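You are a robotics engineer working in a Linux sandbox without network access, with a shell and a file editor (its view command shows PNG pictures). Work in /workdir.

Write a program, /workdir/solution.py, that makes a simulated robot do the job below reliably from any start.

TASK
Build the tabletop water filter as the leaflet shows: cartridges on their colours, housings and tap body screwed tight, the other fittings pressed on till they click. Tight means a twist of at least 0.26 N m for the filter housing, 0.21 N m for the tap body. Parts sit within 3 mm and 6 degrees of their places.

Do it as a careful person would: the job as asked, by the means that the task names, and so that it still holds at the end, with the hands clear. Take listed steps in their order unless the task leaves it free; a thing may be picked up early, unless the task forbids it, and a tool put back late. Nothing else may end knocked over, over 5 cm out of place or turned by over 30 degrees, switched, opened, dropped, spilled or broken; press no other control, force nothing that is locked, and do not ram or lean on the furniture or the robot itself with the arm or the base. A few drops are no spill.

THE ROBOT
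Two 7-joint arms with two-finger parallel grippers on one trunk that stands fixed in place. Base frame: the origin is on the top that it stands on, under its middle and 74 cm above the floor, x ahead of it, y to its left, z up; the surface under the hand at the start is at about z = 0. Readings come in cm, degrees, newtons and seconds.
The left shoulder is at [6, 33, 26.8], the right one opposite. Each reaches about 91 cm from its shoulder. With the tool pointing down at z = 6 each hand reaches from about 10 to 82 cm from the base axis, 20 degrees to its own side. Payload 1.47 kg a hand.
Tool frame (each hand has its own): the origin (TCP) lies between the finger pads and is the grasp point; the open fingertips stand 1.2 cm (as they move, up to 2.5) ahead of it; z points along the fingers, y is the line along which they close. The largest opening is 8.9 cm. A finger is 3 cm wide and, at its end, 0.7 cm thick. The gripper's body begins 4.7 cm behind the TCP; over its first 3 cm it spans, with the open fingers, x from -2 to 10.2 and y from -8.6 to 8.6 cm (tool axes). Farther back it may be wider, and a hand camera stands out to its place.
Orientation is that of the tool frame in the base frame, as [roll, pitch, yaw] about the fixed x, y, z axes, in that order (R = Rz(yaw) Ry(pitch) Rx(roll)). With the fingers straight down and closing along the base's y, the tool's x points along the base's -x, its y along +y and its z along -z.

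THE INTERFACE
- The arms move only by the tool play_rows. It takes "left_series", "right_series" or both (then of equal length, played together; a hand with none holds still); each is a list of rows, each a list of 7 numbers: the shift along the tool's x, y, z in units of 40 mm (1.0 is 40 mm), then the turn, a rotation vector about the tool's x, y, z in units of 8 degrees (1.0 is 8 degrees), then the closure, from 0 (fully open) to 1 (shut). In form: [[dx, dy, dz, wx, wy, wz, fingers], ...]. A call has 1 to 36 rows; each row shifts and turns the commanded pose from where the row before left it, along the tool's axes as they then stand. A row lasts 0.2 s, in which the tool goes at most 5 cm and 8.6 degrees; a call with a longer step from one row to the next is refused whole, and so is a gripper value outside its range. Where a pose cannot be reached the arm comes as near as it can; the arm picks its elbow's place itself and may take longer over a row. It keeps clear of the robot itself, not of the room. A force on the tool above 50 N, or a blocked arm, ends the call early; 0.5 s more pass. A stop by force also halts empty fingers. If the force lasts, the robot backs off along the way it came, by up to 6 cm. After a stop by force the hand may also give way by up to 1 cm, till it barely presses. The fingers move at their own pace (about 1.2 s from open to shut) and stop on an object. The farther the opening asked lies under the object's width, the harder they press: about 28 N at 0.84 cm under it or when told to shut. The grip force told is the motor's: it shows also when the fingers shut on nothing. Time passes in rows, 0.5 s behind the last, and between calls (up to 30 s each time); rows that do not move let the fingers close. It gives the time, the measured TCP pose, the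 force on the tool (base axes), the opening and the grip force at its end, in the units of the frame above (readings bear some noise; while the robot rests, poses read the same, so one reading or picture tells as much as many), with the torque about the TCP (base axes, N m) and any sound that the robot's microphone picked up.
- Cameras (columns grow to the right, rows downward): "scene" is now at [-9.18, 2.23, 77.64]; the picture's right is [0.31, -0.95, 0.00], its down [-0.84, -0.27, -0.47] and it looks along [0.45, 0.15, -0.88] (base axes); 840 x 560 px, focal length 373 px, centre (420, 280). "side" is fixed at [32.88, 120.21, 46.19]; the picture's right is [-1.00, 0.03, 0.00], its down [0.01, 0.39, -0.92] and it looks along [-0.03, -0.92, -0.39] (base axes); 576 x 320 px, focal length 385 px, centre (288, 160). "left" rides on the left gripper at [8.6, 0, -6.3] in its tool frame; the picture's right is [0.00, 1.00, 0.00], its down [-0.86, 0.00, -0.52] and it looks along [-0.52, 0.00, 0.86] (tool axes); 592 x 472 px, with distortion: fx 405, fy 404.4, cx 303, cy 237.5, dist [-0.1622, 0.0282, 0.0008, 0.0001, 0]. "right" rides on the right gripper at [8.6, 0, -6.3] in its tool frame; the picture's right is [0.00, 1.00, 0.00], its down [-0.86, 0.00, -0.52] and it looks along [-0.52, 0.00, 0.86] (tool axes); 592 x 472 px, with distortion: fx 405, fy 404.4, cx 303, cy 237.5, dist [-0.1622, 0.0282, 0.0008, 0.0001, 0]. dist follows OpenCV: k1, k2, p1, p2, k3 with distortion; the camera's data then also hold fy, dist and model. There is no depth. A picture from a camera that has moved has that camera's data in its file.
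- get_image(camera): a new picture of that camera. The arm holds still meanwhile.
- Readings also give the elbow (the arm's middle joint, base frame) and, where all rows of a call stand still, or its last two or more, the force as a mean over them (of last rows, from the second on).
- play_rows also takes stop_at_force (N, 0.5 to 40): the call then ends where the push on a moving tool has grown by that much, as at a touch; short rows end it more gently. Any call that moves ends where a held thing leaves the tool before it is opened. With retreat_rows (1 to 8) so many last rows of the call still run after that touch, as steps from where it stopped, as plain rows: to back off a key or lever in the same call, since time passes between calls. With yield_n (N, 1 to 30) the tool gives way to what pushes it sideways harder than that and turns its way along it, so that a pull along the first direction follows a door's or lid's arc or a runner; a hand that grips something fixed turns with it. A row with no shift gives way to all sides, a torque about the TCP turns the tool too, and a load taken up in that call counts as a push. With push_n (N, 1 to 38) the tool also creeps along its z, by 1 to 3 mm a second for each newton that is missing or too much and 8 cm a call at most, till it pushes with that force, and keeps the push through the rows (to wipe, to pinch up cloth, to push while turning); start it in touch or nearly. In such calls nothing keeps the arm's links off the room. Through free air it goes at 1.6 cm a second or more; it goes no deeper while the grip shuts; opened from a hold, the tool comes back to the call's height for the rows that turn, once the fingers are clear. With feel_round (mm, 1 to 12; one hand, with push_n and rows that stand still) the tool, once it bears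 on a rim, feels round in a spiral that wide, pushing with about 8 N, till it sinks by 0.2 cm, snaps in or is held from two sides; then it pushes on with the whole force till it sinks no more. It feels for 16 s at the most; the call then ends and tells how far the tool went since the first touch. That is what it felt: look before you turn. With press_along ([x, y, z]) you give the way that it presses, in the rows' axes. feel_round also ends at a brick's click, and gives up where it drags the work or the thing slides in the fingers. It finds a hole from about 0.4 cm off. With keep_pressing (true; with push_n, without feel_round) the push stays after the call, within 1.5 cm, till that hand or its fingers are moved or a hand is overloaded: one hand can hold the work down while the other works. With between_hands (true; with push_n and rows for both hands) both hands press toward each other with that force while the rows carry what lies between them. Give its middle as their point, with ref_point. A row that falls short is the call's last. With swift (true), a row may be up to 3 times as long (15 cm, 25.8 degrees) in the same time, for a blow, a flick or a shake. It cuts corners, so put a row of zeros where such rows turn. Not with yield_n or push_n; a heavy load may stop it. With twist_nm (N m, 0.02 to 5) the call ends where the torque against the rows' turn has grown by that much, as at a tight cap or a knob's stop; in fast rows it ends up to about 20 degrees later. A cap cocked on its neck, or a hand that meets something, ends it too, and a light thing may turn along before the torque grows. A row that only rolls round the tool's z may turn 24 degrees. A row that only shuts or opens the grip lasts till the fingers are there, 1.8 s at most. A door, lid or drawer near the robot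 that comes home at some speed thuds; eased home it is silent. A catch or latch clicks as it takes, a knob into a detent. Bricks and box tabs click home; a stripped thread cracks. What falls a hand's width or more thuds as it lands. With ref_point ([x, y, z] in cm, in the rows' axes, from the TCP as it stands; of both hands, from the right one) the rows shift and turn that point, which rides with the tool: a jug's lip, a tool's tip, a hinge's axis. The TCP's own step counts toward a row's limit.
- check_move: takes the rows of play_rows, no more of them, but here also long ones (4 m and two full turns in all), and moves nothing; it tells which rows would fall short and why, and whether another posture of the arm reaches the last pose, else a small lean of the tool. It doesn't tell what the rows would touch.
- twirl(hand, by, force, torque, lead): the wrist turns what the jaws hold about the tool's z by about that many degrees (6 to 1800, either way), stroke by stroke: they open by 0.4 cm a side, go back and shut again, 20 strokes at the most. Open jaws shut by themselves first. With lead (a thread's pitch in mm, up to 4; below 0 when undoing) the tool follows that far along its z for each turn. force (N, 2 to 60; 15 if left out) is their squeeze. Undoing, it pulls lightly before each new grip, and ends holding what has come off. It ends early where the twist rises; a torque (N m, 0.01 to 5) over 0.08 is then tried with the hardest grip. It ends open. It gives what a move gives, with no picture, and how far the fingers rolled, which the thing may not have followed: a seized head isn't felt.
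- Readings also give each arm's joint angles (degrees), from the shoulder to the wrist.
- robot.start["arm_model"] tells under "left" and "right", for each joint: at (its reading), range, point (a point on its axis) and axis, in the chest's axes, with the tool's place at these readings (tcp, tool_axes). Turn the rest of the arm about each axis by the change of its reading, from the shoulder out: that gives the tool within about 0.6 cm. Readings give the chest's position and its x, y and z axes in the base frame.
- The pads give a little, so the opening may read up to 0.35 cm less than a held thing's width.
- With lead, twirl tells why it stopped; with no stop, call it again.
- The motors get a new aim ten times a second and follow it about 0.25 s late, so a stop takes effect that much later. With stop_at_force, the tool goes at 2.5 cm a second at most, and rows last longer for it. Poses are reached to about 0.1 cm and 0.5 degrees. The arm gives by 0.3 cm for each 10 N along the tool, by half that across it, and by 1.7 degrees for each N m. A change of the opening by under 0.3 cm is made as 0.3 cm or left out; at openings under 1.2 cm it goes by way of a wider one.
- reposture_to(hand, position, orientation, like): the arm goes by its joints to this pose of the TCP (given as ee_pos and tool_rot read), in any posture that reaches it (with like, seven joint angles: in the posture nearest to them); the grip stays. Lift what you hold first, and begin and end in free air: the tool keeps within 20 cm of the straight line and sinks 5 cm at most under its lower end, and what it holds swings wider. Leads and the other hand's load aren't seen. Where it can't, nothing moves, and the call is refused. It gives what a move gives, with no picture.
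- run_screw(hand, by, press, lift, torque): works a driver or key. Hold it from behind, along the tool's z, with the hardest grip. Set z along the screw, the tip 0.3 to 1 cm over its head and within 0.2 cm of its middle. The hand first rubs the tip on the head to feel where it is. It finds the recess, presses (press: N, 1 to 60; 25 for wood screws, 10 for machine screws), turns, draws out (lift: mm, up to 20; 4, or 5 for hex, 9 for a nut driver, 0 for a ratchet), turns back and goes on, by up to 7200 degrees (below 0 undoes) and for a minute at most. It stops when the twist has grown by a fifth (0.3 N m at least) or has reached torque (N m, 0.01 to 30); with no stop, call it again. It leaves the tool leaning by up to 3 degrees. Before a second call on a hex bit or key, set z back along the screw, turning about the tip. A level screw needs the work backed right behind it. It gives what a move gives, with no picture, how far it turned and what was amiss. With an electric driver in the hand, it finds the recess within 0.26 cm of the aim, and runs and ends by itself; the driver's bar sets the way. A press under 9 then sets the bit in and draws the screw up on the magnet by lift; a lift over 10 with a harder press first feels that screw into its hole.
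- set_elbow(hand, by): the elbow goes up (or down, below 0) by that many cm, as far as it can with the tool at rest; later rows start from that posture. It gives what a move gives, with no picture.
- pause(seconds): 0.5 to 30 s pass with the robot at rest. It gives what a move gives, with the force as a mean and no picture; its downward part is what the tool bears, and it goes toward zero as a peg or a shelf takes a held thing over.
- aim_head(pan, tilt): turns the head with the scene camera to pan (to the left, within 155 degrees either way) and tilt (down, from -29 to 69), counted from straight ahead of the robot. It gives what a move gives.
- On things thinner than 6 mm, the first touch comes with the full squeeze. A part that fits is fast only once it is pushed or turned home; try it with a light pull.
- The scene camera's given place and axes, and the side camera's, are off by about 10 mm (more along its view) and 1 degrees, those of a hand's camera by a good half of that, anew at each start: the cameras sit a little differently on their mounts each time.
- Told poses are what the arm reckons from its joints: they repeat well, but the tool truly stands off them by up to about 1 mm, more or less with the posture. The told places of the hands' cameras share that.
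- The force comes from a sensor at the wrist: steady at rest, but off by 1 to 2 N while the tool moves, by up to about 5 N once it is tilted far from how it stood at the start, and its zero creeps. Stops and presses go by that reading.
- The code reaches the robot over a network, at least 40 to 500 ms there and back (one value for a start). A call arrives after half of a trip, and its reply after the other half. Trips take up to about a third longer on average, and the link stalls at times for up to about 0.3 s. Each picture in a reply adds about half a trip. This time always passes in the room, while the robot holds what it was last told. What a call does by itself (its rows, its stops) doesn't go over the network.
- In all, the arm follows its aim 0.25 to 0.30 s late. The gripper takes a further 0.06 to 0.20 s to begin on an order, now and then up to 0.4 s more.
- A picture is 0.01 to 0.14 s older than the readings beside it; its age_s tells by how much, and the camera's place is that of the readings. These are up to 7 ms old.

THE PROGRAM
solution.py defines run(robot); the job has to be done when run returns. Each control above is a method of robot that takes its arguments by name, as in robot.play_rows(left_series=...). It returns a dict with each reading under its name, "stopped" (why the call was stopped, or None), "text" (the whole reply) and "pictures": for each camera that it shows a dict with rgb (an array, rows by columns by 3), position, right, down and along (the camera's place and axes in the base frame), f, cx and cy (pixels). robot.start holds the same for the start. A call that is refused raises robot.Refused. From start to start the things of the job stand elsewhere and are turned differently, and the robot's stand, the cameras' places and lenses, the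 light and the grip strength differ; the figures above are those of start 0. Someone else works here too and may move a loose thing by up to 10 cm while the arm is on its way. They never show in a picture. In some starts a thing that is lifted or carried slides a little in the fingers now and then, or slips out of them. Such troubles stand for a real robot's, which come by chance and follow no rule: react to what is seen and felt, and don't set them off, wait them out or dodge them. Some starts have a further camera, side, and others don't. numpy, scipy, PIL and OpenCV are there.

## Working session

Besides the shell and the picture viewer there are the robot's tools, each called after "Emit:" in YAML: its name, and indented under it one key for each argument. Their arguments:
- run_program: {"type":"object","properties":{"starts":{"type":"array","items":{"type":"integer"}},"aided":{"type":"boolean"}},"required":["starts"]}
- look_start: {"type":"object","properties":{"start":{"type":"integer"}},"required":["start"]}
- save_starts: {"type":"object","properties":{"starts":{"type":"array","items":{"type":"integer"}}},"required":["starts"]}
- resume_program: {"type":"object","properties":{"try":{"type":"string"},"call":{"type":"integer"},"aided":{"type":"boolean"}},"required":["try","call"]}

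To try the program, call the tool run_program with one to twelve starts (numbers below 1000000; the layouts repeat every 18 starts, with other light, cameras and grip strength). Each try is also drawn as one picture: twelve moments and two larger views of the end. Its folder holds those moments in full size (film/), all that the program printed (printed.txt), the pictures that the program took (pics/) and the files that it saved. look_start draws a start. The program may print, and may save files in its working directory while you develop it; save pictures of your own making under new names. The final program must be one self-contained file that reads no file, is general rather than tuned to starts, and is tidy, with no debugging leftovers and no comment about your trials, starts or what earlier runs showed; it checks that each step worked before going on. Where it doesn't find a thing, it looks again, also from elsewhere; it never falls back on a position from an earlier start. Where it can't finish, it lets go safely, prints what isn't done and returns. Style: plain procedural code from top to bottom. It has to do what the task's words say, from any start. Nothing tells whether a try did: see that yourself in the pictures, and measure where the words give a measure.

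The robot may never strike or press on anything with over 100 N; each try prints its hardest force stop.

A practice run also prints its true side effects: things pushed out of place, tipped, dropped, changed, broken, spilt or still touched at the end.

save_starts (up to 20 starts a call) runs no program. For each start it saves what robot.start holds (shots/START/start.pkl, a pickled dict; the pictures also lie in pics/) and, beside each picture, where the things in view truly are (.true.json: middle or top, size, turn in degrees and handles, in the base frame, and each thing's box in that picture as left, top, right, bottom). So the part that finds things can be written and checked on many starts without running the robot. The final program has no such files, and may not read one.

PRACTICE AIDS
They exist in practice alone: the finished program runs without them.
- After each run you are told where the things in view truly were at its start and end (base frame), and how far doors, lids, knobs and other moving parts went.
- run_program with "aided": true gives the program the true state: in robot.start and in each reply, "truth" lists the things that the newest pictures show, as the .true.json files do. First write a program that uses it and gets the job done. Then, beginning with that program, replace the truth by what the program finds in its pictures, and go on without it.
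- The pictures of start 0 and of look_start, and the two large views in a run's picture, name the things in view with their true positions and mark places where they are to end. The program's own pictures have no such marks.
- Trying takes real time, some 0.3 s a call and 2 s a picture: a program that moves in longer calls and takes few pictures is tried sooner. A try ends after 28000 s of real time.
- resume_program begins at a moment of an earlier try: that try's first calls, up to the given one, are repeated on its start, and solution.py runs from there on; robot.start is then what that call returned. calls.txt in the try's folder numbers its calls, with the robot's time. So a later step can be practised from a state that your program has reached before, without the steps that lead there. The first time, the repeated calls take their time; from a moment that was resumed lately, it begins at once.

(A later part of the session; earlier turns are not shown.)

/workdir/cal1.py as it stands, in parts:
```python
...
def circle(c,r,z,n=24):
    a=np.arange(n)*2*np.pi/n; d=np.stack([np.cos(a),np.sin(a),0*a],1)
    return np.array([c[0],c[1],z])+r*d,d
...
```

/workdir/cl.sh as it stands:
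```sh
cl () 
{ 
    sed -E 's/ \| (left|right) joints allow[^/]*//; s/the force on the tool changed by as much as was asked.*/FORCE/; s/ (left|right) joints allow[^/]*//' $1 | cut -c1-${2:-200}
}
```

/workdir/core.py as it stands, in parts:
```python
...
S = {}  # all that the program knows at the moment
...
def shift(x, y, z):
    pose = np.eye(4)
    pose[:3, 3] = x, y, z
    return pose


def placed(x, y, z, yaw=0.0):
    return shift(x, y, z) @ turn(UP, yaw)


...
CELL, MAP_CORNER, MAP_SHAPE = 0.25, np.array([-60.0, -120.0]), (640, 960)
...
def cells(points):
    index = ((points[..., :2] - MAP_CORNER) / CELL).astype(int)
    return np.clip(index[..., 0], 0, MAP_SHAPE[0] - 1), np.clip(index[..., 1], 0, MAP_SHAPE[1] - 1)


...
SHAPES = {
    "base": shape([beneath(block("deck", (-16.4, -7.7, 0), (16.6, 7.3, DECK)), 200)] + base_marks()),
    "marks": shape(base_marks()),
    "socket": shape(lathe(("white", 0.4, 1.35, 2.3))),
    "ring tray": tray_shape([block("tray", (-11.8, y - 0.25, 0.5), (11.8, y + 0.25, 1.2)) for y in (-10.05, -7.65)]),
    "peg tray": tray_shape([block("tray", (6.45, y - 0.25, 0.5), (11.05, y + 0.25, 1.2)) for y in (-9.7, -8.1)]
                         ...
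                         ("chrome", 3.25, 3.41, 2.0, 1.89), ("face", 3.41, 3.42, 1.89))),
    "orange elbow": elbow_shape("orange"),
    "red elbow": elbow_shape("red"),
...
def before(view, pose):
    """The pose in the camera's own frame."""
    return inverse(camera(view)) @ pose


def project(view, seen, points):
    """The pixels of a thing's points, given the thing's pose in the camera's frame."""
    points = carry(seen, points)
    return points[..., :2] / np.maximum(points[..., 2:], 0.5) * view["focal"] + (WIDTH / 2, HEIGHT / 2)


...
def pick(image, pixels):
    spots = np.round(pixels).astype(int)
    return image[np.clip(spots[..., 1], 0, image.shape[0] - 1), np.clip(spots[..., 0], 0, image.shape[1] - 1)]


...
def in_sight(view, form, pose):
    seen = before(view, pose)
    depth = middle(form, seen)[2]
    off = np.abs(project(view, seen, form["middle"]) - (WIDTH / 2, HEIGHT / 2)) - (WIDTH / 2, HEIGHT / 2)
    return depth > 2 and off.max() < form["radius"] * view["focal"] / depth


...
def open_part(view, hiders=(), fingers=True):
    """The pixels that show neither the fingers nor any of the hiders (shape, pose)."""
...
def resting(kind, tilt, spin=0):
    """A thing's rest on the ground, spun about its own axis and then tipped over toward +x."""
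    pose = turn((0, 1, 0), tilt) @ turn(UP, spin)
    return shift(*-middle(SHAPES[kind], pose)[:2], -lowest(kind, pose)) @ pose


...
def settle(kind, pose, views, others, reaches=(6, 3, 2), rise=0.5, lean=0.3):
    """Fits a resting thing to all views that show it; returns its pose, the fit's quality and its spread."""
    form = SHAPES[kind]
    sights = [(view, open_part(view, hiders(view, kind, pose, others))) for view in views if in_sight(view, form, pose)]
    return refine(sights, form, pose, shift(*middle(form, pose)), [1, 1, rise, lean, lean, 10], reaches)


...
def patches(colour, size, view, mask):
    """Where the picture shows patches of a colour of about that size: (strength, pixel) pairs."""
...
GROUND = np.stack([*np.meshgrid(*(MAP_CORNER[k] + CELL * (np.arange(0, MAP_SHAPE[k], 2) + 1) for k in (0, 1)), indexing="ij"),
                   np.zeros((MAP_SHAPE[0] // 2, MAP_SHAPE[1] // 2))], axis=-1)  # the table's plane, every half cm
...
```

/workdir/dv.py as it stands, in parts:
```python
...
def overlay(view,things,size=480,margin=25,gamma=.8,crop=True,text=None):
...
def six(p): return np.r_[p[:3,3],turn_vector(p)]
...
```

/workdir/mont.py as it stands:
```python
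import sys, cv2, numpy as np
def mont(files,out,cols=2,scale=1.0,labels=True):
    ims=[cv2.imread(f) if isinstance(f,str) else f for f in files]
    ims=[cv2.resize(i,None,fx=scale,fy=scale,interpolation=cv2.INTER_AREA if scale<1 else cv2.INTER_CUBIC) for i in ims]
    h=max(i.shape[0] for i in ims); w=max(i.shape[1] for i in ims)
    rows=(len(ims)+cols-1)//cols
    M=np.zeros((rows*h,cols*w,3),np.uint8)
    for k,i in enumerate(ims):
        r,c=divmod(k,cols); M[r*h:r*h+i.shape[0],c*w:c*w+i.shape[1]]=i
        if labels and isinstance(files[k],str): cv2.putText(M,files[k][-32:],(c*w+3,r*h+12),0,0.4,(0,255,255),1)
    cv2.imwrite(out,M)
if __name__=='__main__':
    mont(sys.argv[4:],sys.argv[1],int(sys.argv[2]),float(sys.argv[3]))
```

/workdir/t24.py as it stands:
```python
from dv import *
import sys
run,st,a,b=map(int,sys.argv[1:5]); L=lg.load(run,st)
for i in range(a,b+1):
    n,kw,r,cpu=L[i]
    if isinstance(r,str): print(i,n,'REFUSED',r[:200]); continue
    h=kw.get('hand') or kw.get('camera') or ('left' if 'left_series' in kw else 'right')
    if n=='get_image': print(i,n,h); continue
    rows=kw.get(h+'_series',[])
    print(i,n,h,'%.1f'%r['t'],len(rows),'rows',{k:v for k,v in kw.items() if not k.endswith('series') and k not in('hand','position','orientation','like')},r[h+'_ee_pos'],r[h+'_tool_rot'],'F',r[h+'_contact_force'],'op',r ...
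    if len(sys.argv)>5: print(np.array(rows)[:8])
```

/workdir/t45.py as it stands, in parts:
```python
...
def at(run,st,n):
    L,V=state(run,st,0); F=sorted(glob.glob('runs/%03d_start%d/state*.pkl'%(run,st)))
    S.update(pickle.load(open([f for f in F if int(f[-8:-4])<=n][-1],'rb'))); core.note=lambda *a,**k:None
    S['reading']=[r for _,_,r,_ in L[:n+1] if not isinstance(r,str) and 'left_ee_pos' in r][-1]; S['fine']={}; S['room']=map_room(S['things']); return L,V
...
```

```bash
cd /workdir; . ./cl.sh; cl runs/017_start51/notes.txt 165 | grep -E '^[0-9]' | awk '$1<112' | grep -vE ' (base|finds) ' | cut -c1-165;  echo; cl runs/017_start51/notes.txt 165 | grep -E '^[0-9]' | awk '$1>803' | cut -c1-165
```

```text
27 45 calibrated right 0.72 0.44
39 70 calibrated left 0.74 0.44
44 80 things [base ring  peg t housi housi housi green yello miner ring ring ring red e orang flow  gauge drip  black tap w tap b drip  spout]
44 80 PLAN ring right True 30.0 30.0 0.80 0.80 [21.4 38.6 1.20]
50 100 see ring 0.73 [-0.09 0.01 0.02 0.03 -0.02 -3.50] 1
51 104 down ring -0.07 [-0.02 0.03 0.06 -0.01 0.38 -0.28] None
52 104 eased [-0.10 -1.10 3.00 -0.07 0.04 0.02] [-0.02 0.03 0.06 -0.01 0.38 -0.28]
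53 106 grip ring 0.33 25.6
55 110 held ring 0.73 [-0.24 -0.26 -0.07 1.37 -1.83 -2.07] | 0.75 [-0.21 -0.27 -0.13 0.73 -1.57 -2.30]
56 112 touch ring 0.02 [0.03 0.03] [-0.10 -0.20 0 0.01 0 0] 
61 118 after ring 0.75 [0.01 -0.03 0.60 -2.49 1.72 -3.44] true [0.05 -0.07 -0.30 12.0 -123.0]
64 127 bear ring right -0.01 0
65 128 wipe [-1.60 -1.80 5.50 -0.04 -0.03 -0.01]
70 134 after ring 0.72 [0.03 -0.07 0.03 0.17 0.75 0.46] true [0.03 -0.04 -0.10 0 -122.0]
70 134 PLAN ring right True 15.0 15.0 0.80 0.80 [21.4 30.0 1.20]
72 139 see ring 0.73 [0.57 0.16 0.02 0.01 0 2.85] 1
73 142 down ring -0.08 [0 0.03 0.09 0.04 0.09 -0.15] None
74 143 eased [-0.10 -0.80 2.50 -0.06 0.07 0.01] [0 0.03 0.09 0.04 0.09 -0.15]
75 145 grip ring 0.40 25.7
77 147 DROPPED ring [24.4 30.4 9.54]
77 147 LOST test drop
81 153 PLAN ring right True 0 0.02 0.80 0.80 [21.4 21.4 1.20]
83 159 see ring 0.10 [0.59 0.10 0 -0.02 0 -7.89] 1
83 159 LOST the ring is not where it was
88 172 PLAN ring right True 15.0 15.0 0.80 0.80 [22.3 29.7 1.20]
90 178 see ring 0.73 [0.13 -0.25 0.02 0.01 -0.02 2.85] 1
91 181 down ring -0.06 [0 0.15 0.07 -0.02 0.10 0.18] None
92 182 grip ring 0.35 25.2
96 187 held ring 0.74 [-0.16 -0.28 -0.08 -3.48 -2.05 -4.83] | 0.76 [-0.05 -0.25 -0.29 -4.68 -1.11 -5.00]
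98 189 held ring 0.75 [0.10 -0.04 -0.04 -0.21 -0.19 -1.87] | 0.77 [0.18 0 -0.17 -0.58 0.59 -2.04]
99 191 touch ring 0.05 [-0.03 0.10] [0.10 -0.20 0.10 0.02 0.02 0.01] 
104 197 after ring 0.76 [0 0 0.81 2.47 -15.9 1.49] true [-0.05 0.04 -0.20 16.0 -126.0]
107 207 bear ring right 0.23 0
108 208 wipe [-0.10 0.50 1.00 0.05 0.01 -0.01]

804 1564 finds spout [[0.30 [38.3 -44.7 5.99] 1.00] [0.56 [22.5 -44.8 1.40] -0.03]]
804 1564 PLAN spout right True 31.5 60.0 1.20 0.80 [19.0 -50.1 1.54]
807 1573 see spout 0.56 [-0.17 0.59 0.04 3.73 1.41 0.15] 1
808 1576 down spout -0.05 [0.06 -0.05 0.02 0.05 -0.07 -0.06] None
809 1578 grip spout 1.23 28.1
813 1584 held spout 0.27 [0.05 0.01 0 0.10 -0.73 0.87] | 0.40 [0.15 -0.03 -0.18 -0.96 -5.54 -1.12]
813 1584 base base 0.70 83 [-0.07 -0.01 0.01 0 0 -0.03]
815 1585 held spout 0.41 [0.01 -0.03 -0.01 -0.11 0.87 0.98] | 0.44 [-0.05 -0.02 0 -1.18 1.59 2.12]
815 1585 base base 0.53 50 [-0.04 -0.01 0 0 0 -0.05]
816 1588 touch spout 1.49 [-0.01 -0.09] [-0.20 -0.20 1.20 0.01 0.01 -0.02] 
817 1589 push 6 [-0.20 -0.30 6.10] [-0.04 -0.05 -0.01] 
819 1591 felt spout 1.49 [0.02 -0.05] 
820 1592 push 11 [-0.70 0.20 14.5] [-0.10 -0.10 -0.04] 
822 1594 felt spout 1.47 [0.11 0.05] 
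824 1598 touch spout 0.18 [-0.18 0.07] [-0.40 -0.60 0.80 0.06 0.05 -0.03] 
825 1599 push 11 [0.70 0 11.7] [-0.03 -0.05 -0.08] 
826 1600 push 17 [0.70 1.20 17.4] [-0.04 -0.07 -0.10] 
827 1601 push 22 [0.70 1.30 19.1] [-0.04 -0.07 -0.28] 
828 1602 push 22 [0.50 1.20 19.4] [-0.08 -0.07 -0.41] 
829 1603 push 26 [2.10 1.20 19.5] [-0.07 -0.10 -0.71] 
830 1604 push 26 [2.50 3.50 19.3] [-0.09 -0.08 -0.97] 
831 1606 push 30 [0.20 1.30 30.6] [-0.08 -0.08 -1.09] 
833 1607 push 11 [0.40 0 12.9] [0 -0.02 -0.03] 
834 1608 push 17 [0.10 1.40 18.5] [0 -0.02 -0.04] 
835 1609 push 22 [-0.90 0.30 25.1] [0 -0.02 -0.04] 
836 1610 push 30 [0.50 1.50 30.5] [0 -0.02 -0.05] 
840 1613 base base 0.59 91 [-0.01 0.04 0 0 0 0.01]
840 1613 after spout 0.54 [-0.03 0.17 0.16 0.20 0.38 -0.21] true None
840 1613 TROUBLE the spout does not sit right
841 1614 PLAN spout right True 0.41 0.02 1.20 0.80 [25.2 -8.90 9.57]
846 1627 see spout 0.63 [-0.04 -0.34 -0.01 -0.36 -0.38 1.88] 2
847 1631 down spout -0.06 [0.01 0.10 0.06 -0.15 -0.18 0.16] None
848 1633 grip spout 1.23 28.0
851 1636 held spout 0.64 [0.04 -0.01 -0.01 0 -0.16 -0.04] | 0.77 [0.21 -0.01 -0.53 -0.11 0.14 0.05]
851 1636 base base 0.85 70 [0 -0.04 -0.01 0 0 0.04]
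853 1638 held spout 0.76 [0 0 -0.01 0.04 -0.01 0.08] | 0.77 [0.05 0 -0.07 0.10 -0.23 0.24]
853 1638 base base 0.85 69 [-0.01 -0.03 0 0 0 -0.01]
854 1640 touch spout 1.97 [-0.06 -0.02] [-0.30 -0.20 1.10 0.01 -0.02 0.01] 
854 1640 TROUBLE the spout does not go onto its seat/ stopped in row 6 (right hand): FORCE
858 1646 held spout 0.30 [-0.02 -0.01 0.01 0.06 0.07 -0.48] | 0.41 [-0.12 -0.01 1.49 -0.30 -5.20 -1.91]
860 1647 held spout 0.36 [0 0 0 -0.14 -0.04 -0.13] | 0.36 [-0.02 0.01 0.37 -0.07 -7.90 0.04]
861 1651 set spout -0.74
863 1653 PLAN spout left True 0 0.02 1.20 0.80 [45.2 12.5 0]
878 1679 see spout 0.08 [0.18 -0.13 -0.01 0.02 0.01 3.53] 2
878 1679 LOST the spout is not where it was
882 1687 finds spout [[0 [38.4 -44.3 5.99] 1.00] [0.55 [47.4 7.24 0.74] -0.05]]
882 1687 PLAN spout right True 23.0 70.0 1.20 0.80 [45.7 13.4 1.15]
889 1711 see spout 0.44 [-0.01 -0.01 -0.04 -0.18 -0.72 -0.17] 1
890 1714 down spout 0.01 [-0.05 0.06 -0.03 -0.20 0.06 0.10] None
891 1716 grip spout 1.23 27.8
893 1721 held spout 0.43 [-0.09 0.04 -0.06 0.37 -0.09 -1.59] | 0.53 [0.15 0.06 -0.24 -0.25 -0.68 -2.46]
893 1721 base base 0 0 [0 0 0 0 0 0]
894 1724 touch spout 1.37 [0.03 -0.01] [0.20 -0.10 -0.10 0.01 -0.01 0.01] 
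895 1725 push 6 [-0.60 0.30 -0.10] [-0.11 -0.07 -0.29] 
897 1728 felt spout 0.27 [0.16 0.06] 
898 1729 push 11 [0.50 1.50 9.80] [-0.06 0.01 -0.10] 
899 1730 push 17 [0.90 -0.60 18.8] [-0.07 0.02 -0.15] 
900 1731 push 22 [0.80 0.40 20.2] [-0.11 -0.02 -0.22] 
901 1732 push 22 [2.10 2.30 18.8] [-0.12 0.04 -0.36] snap
905 1736 base base 0 0 [0 0 0 0 0 0]
905 1736 after spout 0.25 [0.06 0.01 -0.07 -0.43 0.09 -0.57] true None
```

View /workdir/runs/017_start51/film.png

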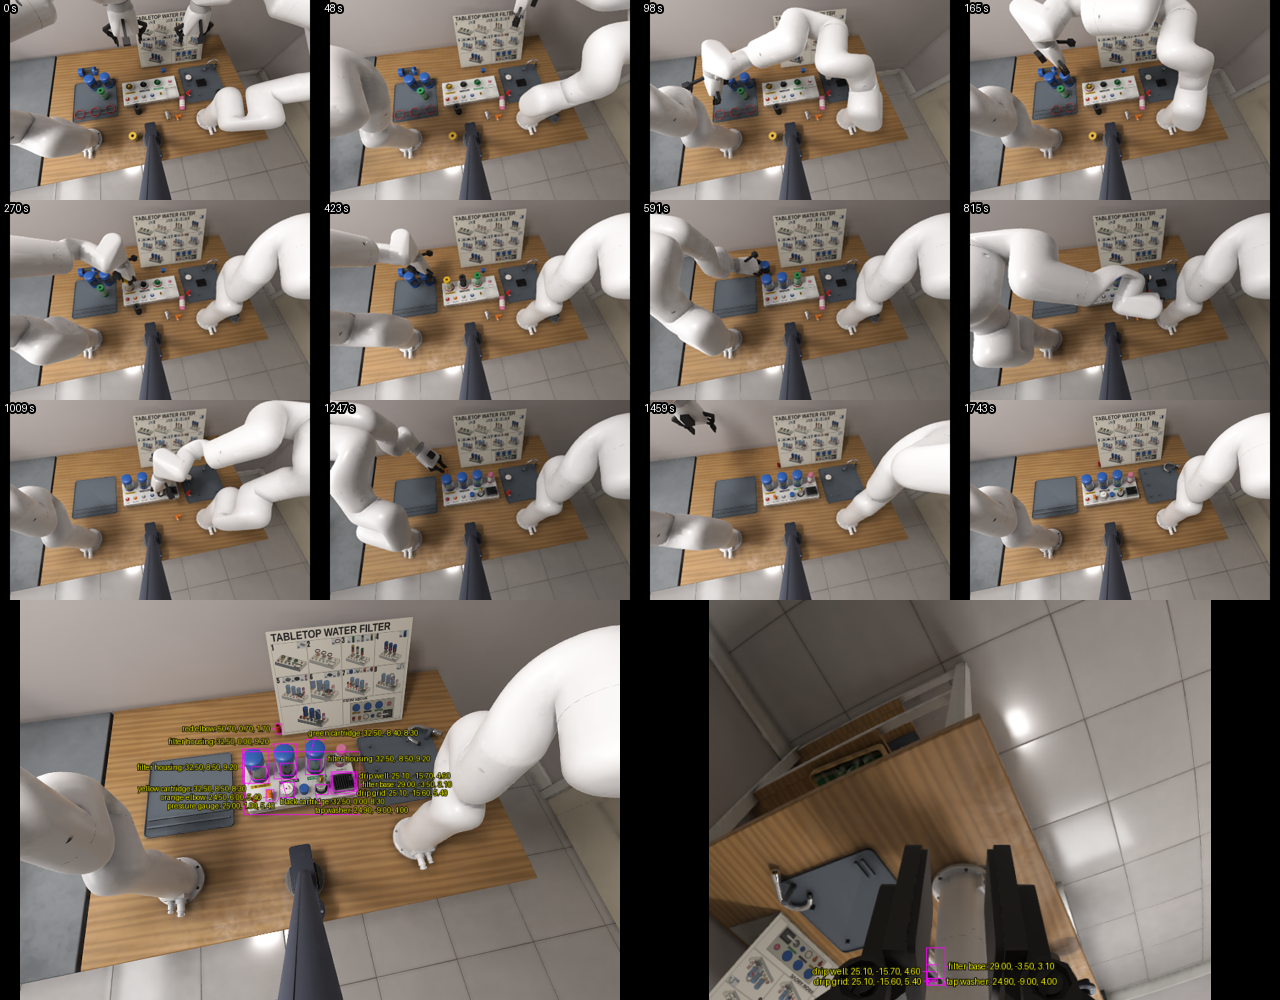

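```bash
cd /workdir; ls runs/017_start51/film | tail -4; ls runs/017_start51/o | tail -22 | tr '\n' ' '; python3 - <<'E'
from mont import mont
import glob
d='runs/017_start51/o/'
F=[d+f for f in ('0807_see.jpg','0813_held.jpg','0840_after.jpg','0853_held.jpg','0858_held.jpg','0889_see.jpg','0893_held.jpg','0905_after.jpg')]
mont(F+[sorted(glob.glob('runs/017_start51/film/*'))[-3]],'v/a.jpg',3,.7)
E
```

```text
08_1009s.png
09_1247s.png
10_1459s.png
11_1743s.png
0674_see.jpg 0678_held.jpg 0683_see.jpg 0769_see.jpg 0773_held.jpg 0785_after.jpg 0795_see.jpg 0807_see.jpg 0813_held.jpg 0815_held.jpg 0840_after.jpg 0846_see.jpg 0851_held.jpg 0853_held.jpg 0858_held.jpg 0860_held.jpg 0878_see.jpg 0889_see.jpg 0893_base.jpg 0893_held.jpg 0905_after.jpg 0905_base.jpg 
```

View /workdir/v/a.jpg

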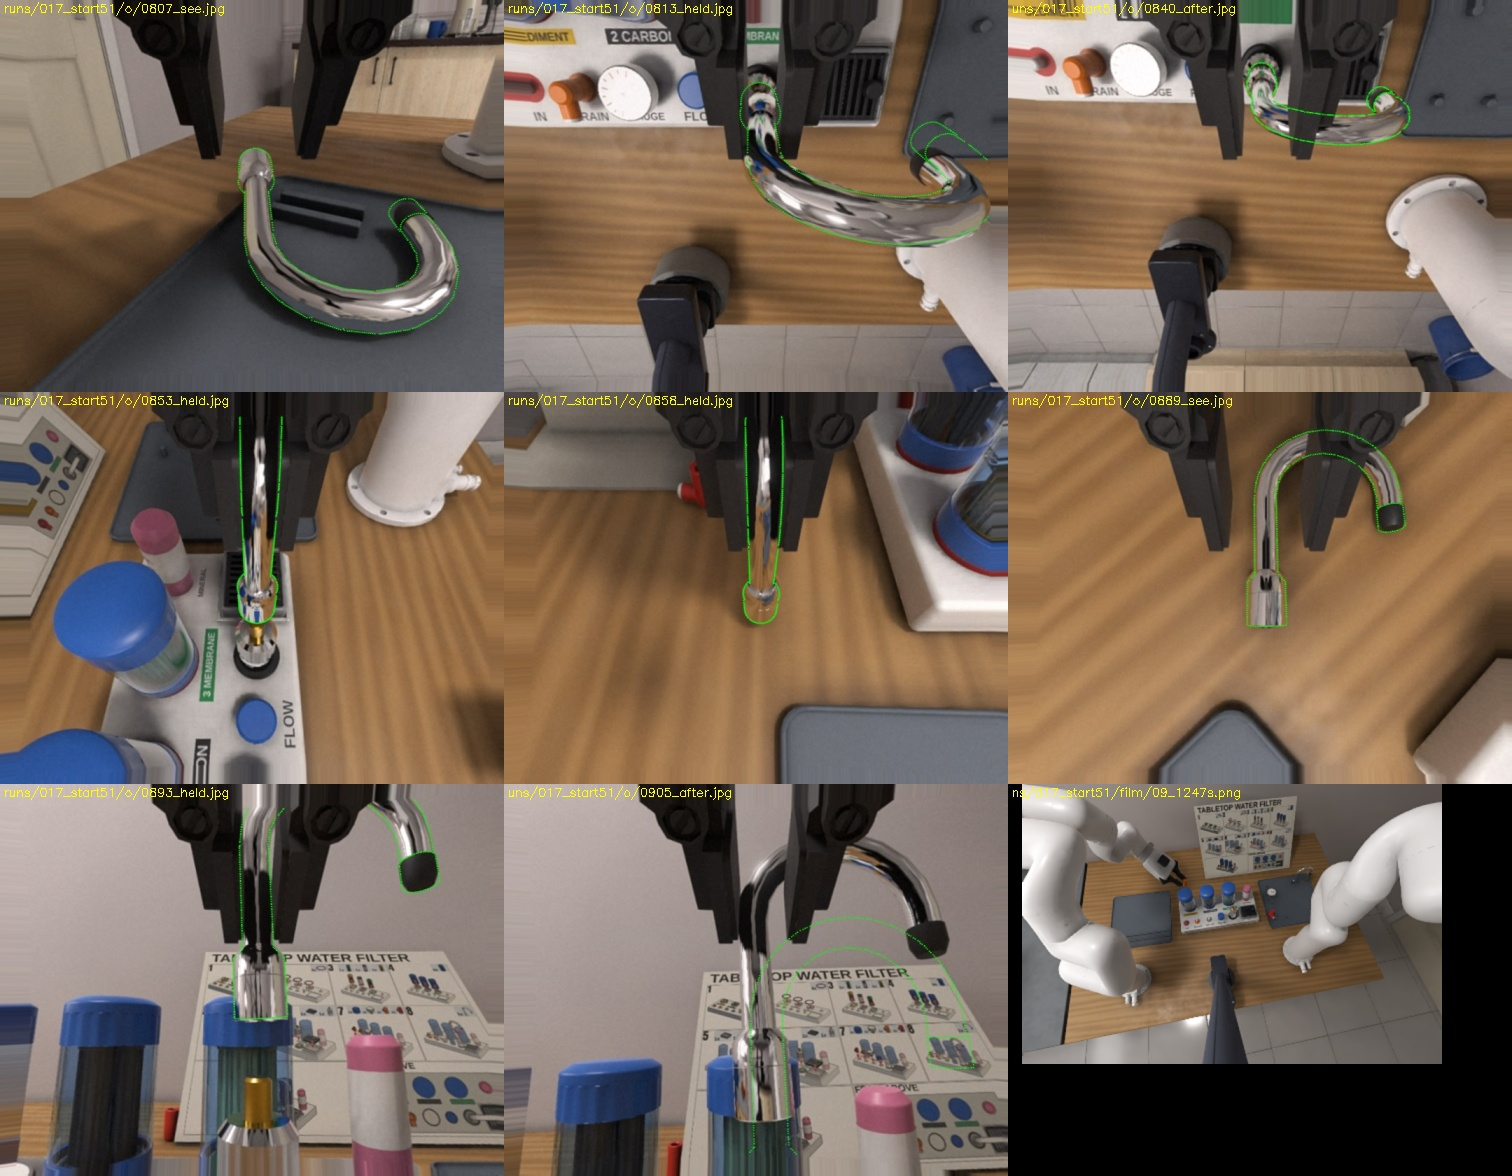

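```bash
cd /workdir; . ./cl.sh; for a in 85:682 60:686 28:838; do s=${a%:*}; n=${a#*:}; echo == $s; cl runs/017_start$s/notes.txt 165 | grep -E '^[0-9]' | awk -v n=$n '$1>n' | grep -v ' base ' | cut -c1-150; done; python3 - <<'E'
from mont import mont
import glob
F=[]
for s in (85,60,28):
    F+=sorted(glob.glob('runs/017_start%d/o/*held.jpg'%s))[-1:]+sorted(glob.glob('runs/017_start%d/o/*after.jpg'%s))[-1:]+sorted(glob.glob('runs/017_start%d/film/*'%s))[-1:]
mont(F,'v/a.jpg',3,.65)
E
```

```text
== 85
683 1504 finds spout [[0.16 [43.0 -23.9 5.98] 1.00] [0.65 [30.6 -28.4 1.21] 0.02]]
683 1504 PLAN spout left True 54.2 35.0 1.20 0.80 [29.4 -34.6 1.60]
691 1527 see spout 0.55 [0.18 0.07 0.11 0.31 -0.17 -0.26] 1
692 1530 down spout 0.02 [0 -0.05 -0.04 0.24 0.05 0.06] None
693 1532 grip spout 1.23 27.7
696 1541 held spout 0.53 [-0.03 -0.07 -0.05 0.09 0.29 -0.38] | 0.56 [-0.08 -0.06 -0.09 0.24 1.82 -0.62]
697 1544 touch spout 1.37 [0.06 -0.01] [-0.20 0.20 0.40 0.01 -0.03 0.01] 
698 1545 push 6 [0.50 -0.10 0.60] [-0.09 0.09 -0.21] 
700 1549 felt spout 0.36 [0.13 0.06] 
701 1550 push 11 [1.80 -0.60 8.90] [0.04 0.03 -0.06] 
702 1551 push 17 [0.60 -2.60 15.4] [0.06 0.05 -0.09] 
703 1552 push 17 [-0.10 0.30 17.9] [0.06 0.04 -0.09] 
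704 1554 push 22 [1.00 -2.60 19.2] [0.09 0.03 -0.23] snap
708 1558 after spout 0.36 [-0.11 0.02 0.56 -2.29 -0.71 -3.59] true None
== 60
687 1368 finds spout [[0.11 [40.4 -45.2 5.99] 1.00] [0.61 [29.9 -58.3 0.84] -0.02]]
687 1368 PLAN spout right True 56.2 35.0 1.20 0.80 [30.8 -64.5 1.02]
689 1378 see spout 0.57 [-0.10 0.02 0.20 0.13 0.89 -0.16] 1
690 1381 down spout 0.08 [0.05 -0.07 -0.06 0.05 0.11 0.24] None
691 1383 grip spout 1.23 28.1
696 1391 held spout 0.55 [0.12 -0.08 -0.13 -0.38 0.31 0.96] | 0.61 [0.08 -0.07 -0.24 -0.09 2.98 0.61]
697 1395 touch spout 0.34 [0.11 0.02] [1.30 -0.40 -0.20 0.02 -0.07 -0.03] 
698 1396 push 11 [1.50 1.10 11.1] [0.05 -0.02 -0.09] 
699 1397 push 17 [-0.40 0.20 16.6] [0.06 -0.02 -0.12] 
700 1398 push 22 [0.70 0 18.7] [0.04 0 -0.35] 
701 1400 push 22 [0.70 1.60 19.1] [0.05 -0.02 -0.44] 
702 1401 push 26 [1.10 2.60 18.7] [0.03 -0.05 -0.77] 
703 1402 push 26 [2.10 5.00 19.1] [-0.01 -0.05 -1.04] 
704 1403 push 30 [1.90 5.00 18.6] [-0.02 -0.04 -1.52] 
706 1405 push 11 [-0.40 1.50 12.4] [0.02 -0.01 -0.04] 
707 1406 push 17 [-0.20 0.60 17.7] [0.03 -0.02 -0.06] 
708 1407 push 22 [-0.60 0.20 19.1] [0.02 0 -0.23] 
709 1408 push 22 [-0.90 1.80 21.8] [0.03 -0.02 -0.26] 
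710 1409 push 26 [-0.40 2.50 24.6] [0.02 0.02 -0.37] snap
714 1412 after spout 0.33 [-0.05 -0.01 0.55 0.85 -0.89 2.98] true None
== 28
841 1782 after gauge 0.56 [-0.06 -0.06 -0.20 -2.32 3.44 -0.02] true [0.17 0.04 -0.10 0 117.0]
841 1782 PLAN spout right True 0 0.05 1.20 0.80 [43.5 -40.9 0.50]
848 1796 see spout 0.49 [0.01 -0.01 0.02 -0.15 -0.06 0.21] 2
849 1801 down spout -0.07 [0.03 0.06 0.07 0.24 -0.44 -0.10] None
850 1802 grip spout 1.24 28.3
854 1808 held spout 0.69 [0.05 -0.02 -0.02 -0.01 -0.01 -0.18] | 0.78 [0.13 -0.01 -0.45 0.01 0.97 -0.32]
855 1812 touch spout 0.25 [0.05 -0.08] [-0.10 0.10 1.80 -0.05 0.01 0] 
856 1813 push 11 [-0.50 0.70 7.90] [-0.03 0.01 -0.05] 
857 1814 push 17 [-0.80 -0.30 15.3] [-0.07 -0.02 -0.07] 
858 1815 push 17 [-1.30 -0.60 16.9] [-0.06 0 -0.08] 
859 1816 push 22 [-0.20 0.20 19.6] [-0.08 0 -0.20] snap
863 1821 after spout 0.73 [-0.12 -0.08 0.06 -0.72 -0.65 -1.58] true None
```

View /workdir/v/a.jpg

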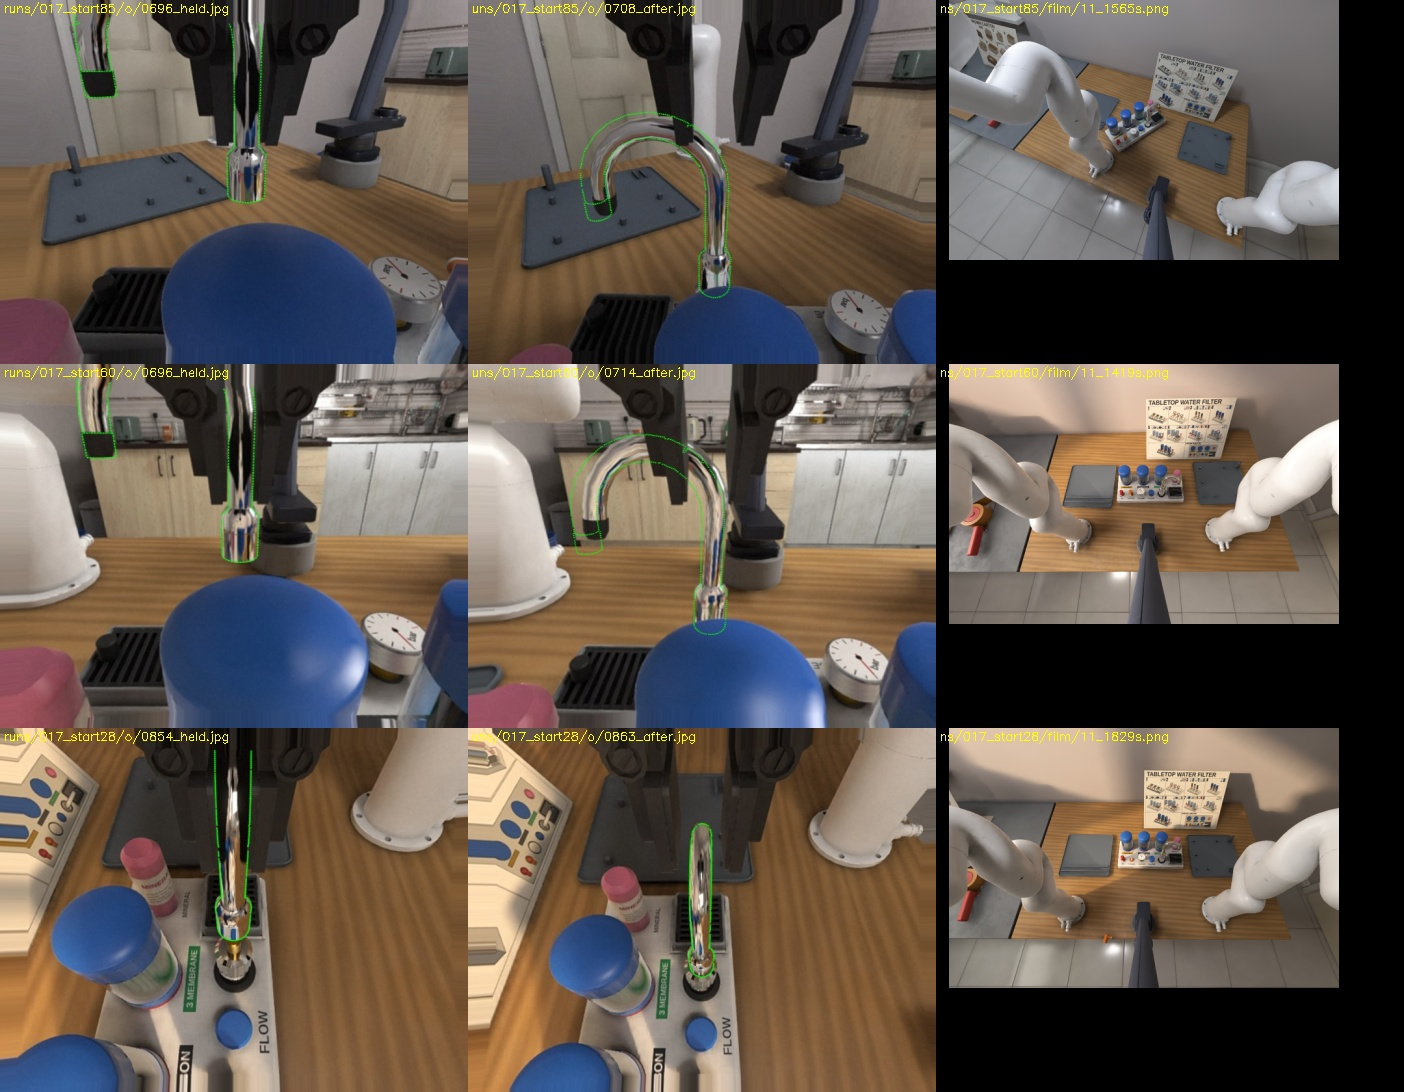

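```bash
cd /workdir; cat > t71.py <<'E'
from t45 import *
L,V=at(17,51,44)
tray=[t for t in S['things'] if t['kind']=='ring tray'][0]; print(six(tray['pose']))
for v in V:
    if 44<v['n']<160:
        if in_sight(v,SHAPES['ring tray'],tray['pose']):
            f=max((settle('ring tray',shift(dx,0,0)@tray['pose'],[v],[],(12,8,4,2),.01,.01) for dx in (0,1,2)),key=lambda f:f[1]); print(v['n'],'%.2f'%f[1],(f[0]-tray['pose'])[:2,3],[ (t['name'][:4],t['centre']) for t in v['truth'] if t['name'] in('sealing ring','green cartridge')])
E
python3 t71.py | cut -c1-200 | head -14; python3 t24.py 17 51 70 84 | cut -c1-220
```

```text
[ 30.29  30.01  -0.     0.    -0.   -90.24]
50 0.83 [-0.38 -0.13] [('seal', [21.4, 38.6, 1.4]), ('seal', [21.4, 30.0, 1.4]), ('seal', [21.4, 21.4, 1.4]), ('gree', [30.2, 23.8, 5.1])]
55 0.71 [0.32 0.35] [('seal', [32.1, 8.1, 7.9]), ('seal', [22.0, 30.2, 1.4]), ('seal', [21.9, 21.6, 1.4]), ('gree', [30.7, 23.9, 5.1])]
59 0.73 [0.29 0.32] [('seal', [32.5, 8.5, 4.5]), ('seal', [22.0, 30.2, 1.4]), ('seal', [21.9, 21.6, 1.4]), ('gree', [30.7, 23.9, 5.1])]
61 0.62 [0.32 0.22] [('seal', [32.5, 8.5, 4.5]), ('seal', [22.0, 30.2, 1.4]), ('seal', [21.9, 21.6, 1.4]), ('gree', [30.7, 23.9, 5.1])]
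68 0.61 [0.18 0.09] [('seal', [32.5, 8.5, 3.9]), ('seal', [22.0, 30.2, 1.4]), ('seal', [21.9, 21.6, 1.4]), ('gree', [30.7, 23.9, 5.1])]
72 0.79 [ 0.25 -0.  ] [('seal', [32.5, 8.5, 3.9]), ('seal', [22.0, 30.2, 1.4]), ('seal', [21.9, 21.6, 1.4]), ('gree', [30.7, 23.9, 5.1])]
81 0.60 [1.01 0.23] [('seal', [32.5, 8.5, 3.9]), ('seal', [22.6, 29.4, 1.4]), ('seal', [22.6, 21.6, 1.4]), ('gree', [31.5, 23.8, 5.1])]
83 0.67 [ 1.   -0.23] [('seal', [32.5, 8.5, 3.9]), ('seal', [22.6, 29.4, 1.4]), ('seal', [22.6, 21.6, 1.4]), ('gree', [31.5, 23.8, 5.1])]
85 0.70 [1.02 0.2 ] [('seal', [32.5, 8.5, 3.9]), ('seal', [22.6, 29.4, 1.4]), ('seal', [22.6, 21.6, 1.4]), ('gree', [31.5, 23.8, 5.1])]
88 0.76 [1.35 0.28] [('seal', [32.5, 8.5, 3.9]), ('seal', [22.6, 29.4, 1.4]), ('seal', [22.6, 21.6, 1.4]), ('gree', [31.5, 23.8, 5.1])]
90 0.77 [ 1.01 -0.  ] [('seal', [32.5, 8.5, 3.9]), ('seal', [22.6, 29.4, 1.4]), ('seal', [22.6, 21.6, 1.4]), ('gree', [31.5, 23.8, 5.1])]
96 0.00 [0. 0.] [('seal', [32.5, 8.5, 3.9]), ('seal', [32.2, 0.0, 7.7]), ('seal', [23.2, 21.8, 1.4]), ('gree', [32.1, 23.9, 5.1])]
98 0.48 [ 1.   -0.02] [('seal', [32.5, 8.5, 3.9]), ('seal', [32.6, 0.0, 7.9]), ('seal', [23.2, 21.8, 1.4]), ('gree', [32.1, 23.9, 5.1])]
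70 get_image right
71 play_rows right 139.3 11 rows {} [23.76, 30.15, 7.64] [179.9, -15.2, 90.7] F [0.4, -0.6, 0.4] op 2.4 0.0  
72 get_image right
73 play_rows right 142.4 11 rows {'stop_at_force': 6} [24.36, 30.45, 4.02] [180.0, -15.1, 93.7] F [0.3, -2.1, 4.0] op 2.4 0.6  
74 play_rows right 143.2 1 rows {} [24.36, 30.45, 4.02] [180.0, -15.1, 93.7] F [0.3, -1.4, 2.9] op 2.4 0.2  
75 play_rows right 144.6 1 rows {} [24.39, 30.47, 4.0] [-180.0, -15.2, 93.6] F [0.6, 0.2, 2.9] op 0.4 25.7  
76 play_rows right 145.6 2 rows {} [24.3, 30.42, 9.46] [180.0, -15.0, 93.7] F [0.8, -0.2, 0.5] op 0.35 24.9  
77 play_rows right 147.0 1 rows {} [24.37, 30.45, 9.54] [180.0, -15.1, 93.7] F [0.5, -0.4, 0.5] op 0.99 0.1  
78 play_rows right 148.5 3 rows {} [24.3, 30.45, 14.55] [-179.9, -14.8, 93.6] F [0.5, -0.5, 0.5] op 8.16 0.0  
79 reposture_to right 149.6 0 rows {} [36.73, 25.43, 14.55] [-179.8, -14.9, 81.9] F [0.7, -0.3, 0.6] op 8.89 0.0  
80 reposture_to right 153.3 0 rows {} [32.54, 23.02, 25.02] [179.8, 0.0, -55.3] F [0.5, -0.3, 0.3] op 8.89 0.0  
81 get_image right
82 play_rows right 159.4 19 rows {} [23.67, 20.63, 7.18] [179.9, -0.2, 69.3] F [0.6, -0.3, 0.4] op 2.35 0.0  
83 get_image right
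84 play_rows right 165.3 25 rows {} [33.69, 18.16, 25.05] [-179.9, 0.1, -58.0] F [0.5, -0.2, 0.1] op 8.89 0.1  
```

```bash
cd /workdir; cat > t72.py <<'E'
from t45 import *
L,V=at(17,28,529)
x=GROUND[...,0]; print('table x',x[S['table']].min(),x[S['table']].max())
P=placed(-5.9,15.2,0,78)@resting('orange elbow',90,6); ims=[]
for v in V:
    if 529<v['n']<=633 and in_sight(v,SHAPES['orange elbow'],P):
        px=project(v,before(v,P),SHAPES['orange elbow']['middle']); m=open_part(v)
        pa=sorted(patches('orange',.7,v,m),key=lambda p:-p[0]); near=[(i,round(float(s),2)) for i,(s,p) in enumerate(pa) if np.linalg.norm(p-px)<25]
        print(v['n'],v['hand'],px.round(),pick(m,px),'d %.0f'%np.linalg.norm(before(v,P)[:3,3]),near,len(pa),[round(float(s),2) for s,_ in pa[:3]])
        im=v['image'][...,::-1].copy(); cv2.circle(im,tuple(px.astype(int)),30,(0,255,0),1); ims.append(cv2.resize(cv2.rotate(im,cv2.ROTATE_180),None,fx=.5,fy=.5))
ims+=[ims[0]*0]*(-len(ims)%4); cv2.imwrite('v/a.jpg',np.vstack([np.hstack(ims[i:i+4]) for i in range(0,len(ims),4)]))
print(sum(529<v['n']<=633 for v in V))
E
python3 t72.py
```

```text
table x -5.25 68.75
531 right [180. 365.] True d 45 [(0, 0.59)] 30 [0.59, 0.08, 0.08]
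535 right [569. 425.] False d 53 [] 16 [0.24, 0.09, 0.08]
537 right [150. 211.] True d 38 [(0, 0.81)] 41 [0.81, 0.32, 0.11]
539 right [673. 127.] True d 37 [] 24 [0.23, 0.14, 0.09]
545 left [519. 550.] False d 69 [] 34 [0.24, 0.13, 0.1]
566 left [516. 340.] True d 48 [(0, 0.66)] 7 [0.66, 0.37, 0.05]
568 left [518. 446.] False d 62 [] 20 [0.32, 0.06, 0.05]
570 left [446. 499.] True d 70 [(0, 0.54)] 18 [0.54, 0.07, 0.07]
572 left [351. 517.] True d 73 [] 18 [0.06, 0.06, 0.05]
574 left [221. 467.] True d 65 [(0, 0.62)] 4 [0.62, 0.05, 0.04]
583 right [ 97. 543.] False d 86 [] 34 [0.1, 0.09, 0.09]
587 right [565. 570.] False d 88 [] 22 [0.14, 0.12, 0.12]
591 left [519. 546.] False d 69 [] 35 [0.35, 0.12, 0.1]
612 left [516. 340.] True d 48 [(0, 0.65)] 6 [0.65, 0.37, 0.05]
614 left [516. 444.] False d 62 [] 18 [0.32, 0.06, 0.06]
616 left [446. 501.] True d 70 [(0, 0.54)] 19 [0.54, 0.06, 0.06]
618 left [350. 516.] True d 73 [] 14 [0.07, 0.06, 0.05]
620 left [219. 469.] True d 65 [(0, 0.61)] 3 [0.61, 0.05, 0.03]
629 right [ 97. 541.] False d 86 [] 36 [0.1, 0.08, 0.08]
633 right [566. 569.] False d 88 [] 20 [0.13, 0.12, 0.12]
41
```

View /workdir/v/a.jpg

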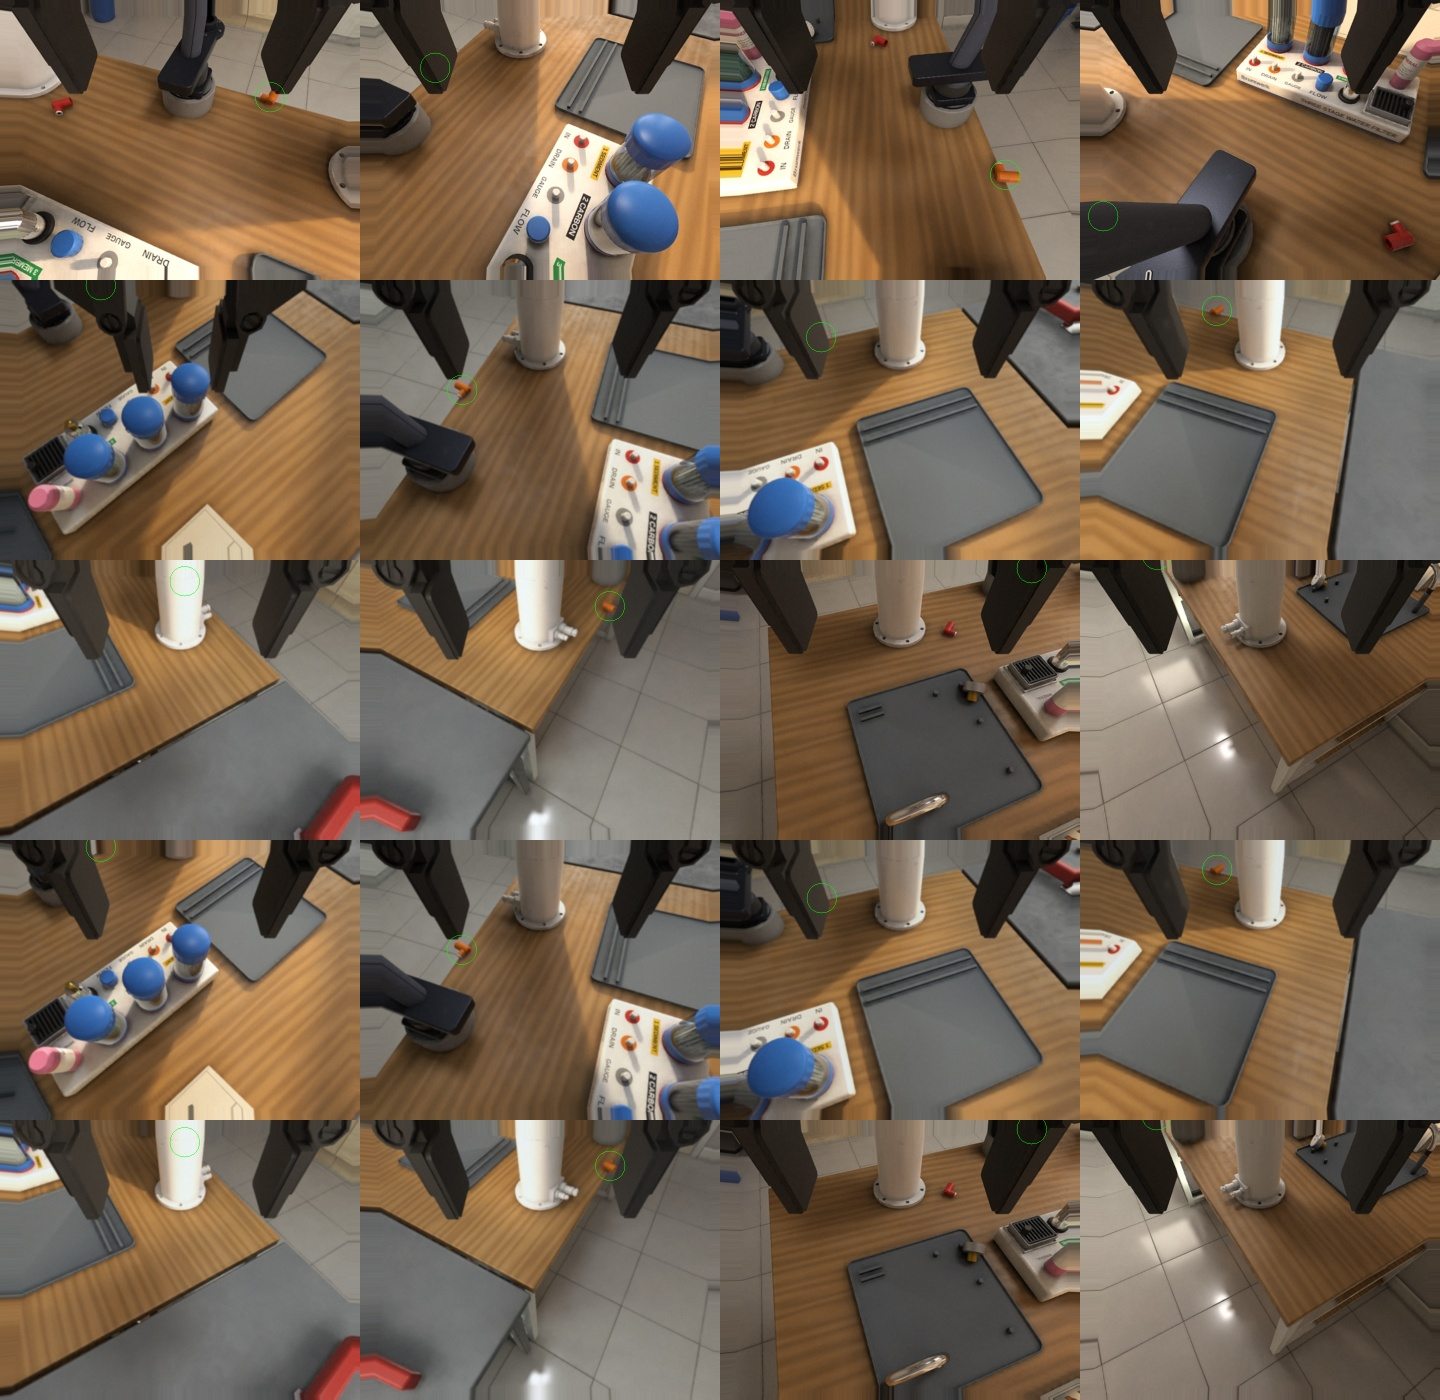

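```bash
cd /workdir; cat > t73.py <<'E'
from t45 import *
L,V=at(17,51,700)
H=S['furniture']; x=MAP_CORNER[0]+CELL*np.arange(640); y=MAP_CORNER[1]+CELL*np.arange(960)
r=cells(np.array([55.,0]))[0]; print('leaflet y',y[(H[r]>1)&(H[r]<14)][[0,-1]],'front',x[(H[:,cells(np.array([0,-15.]))[1]]>.3)&(x>40)][0])
P=placed(50.7,1.2,0,-93); ims=[]
for v in V:
    if 686<v['n']<=762 and in_sight(v,SHAPES['red elbow'],P) and np.linalg.norm(before(v,P)[:3,3])<42:
        f=settle('red elbow',P,[v],[],(10,6,3),.01)
        ims.append(cv2.resize(overlay(v,[(SHAPES['red elbow'],P)],300,50,text='%d %.2f'%(v['n'],f[1])),(300,300)))
ims+=[ims[0]*0]*(-len(ims)%5); cv2.imwrite('v/a.jpg',np.vstack([np.hstack(ims[i:i+5]) for i in range(0,len(ims),5)]))
E
python3 t73.py
```

```text
leaflet y [-42.5   -0.25] front 47.5
```

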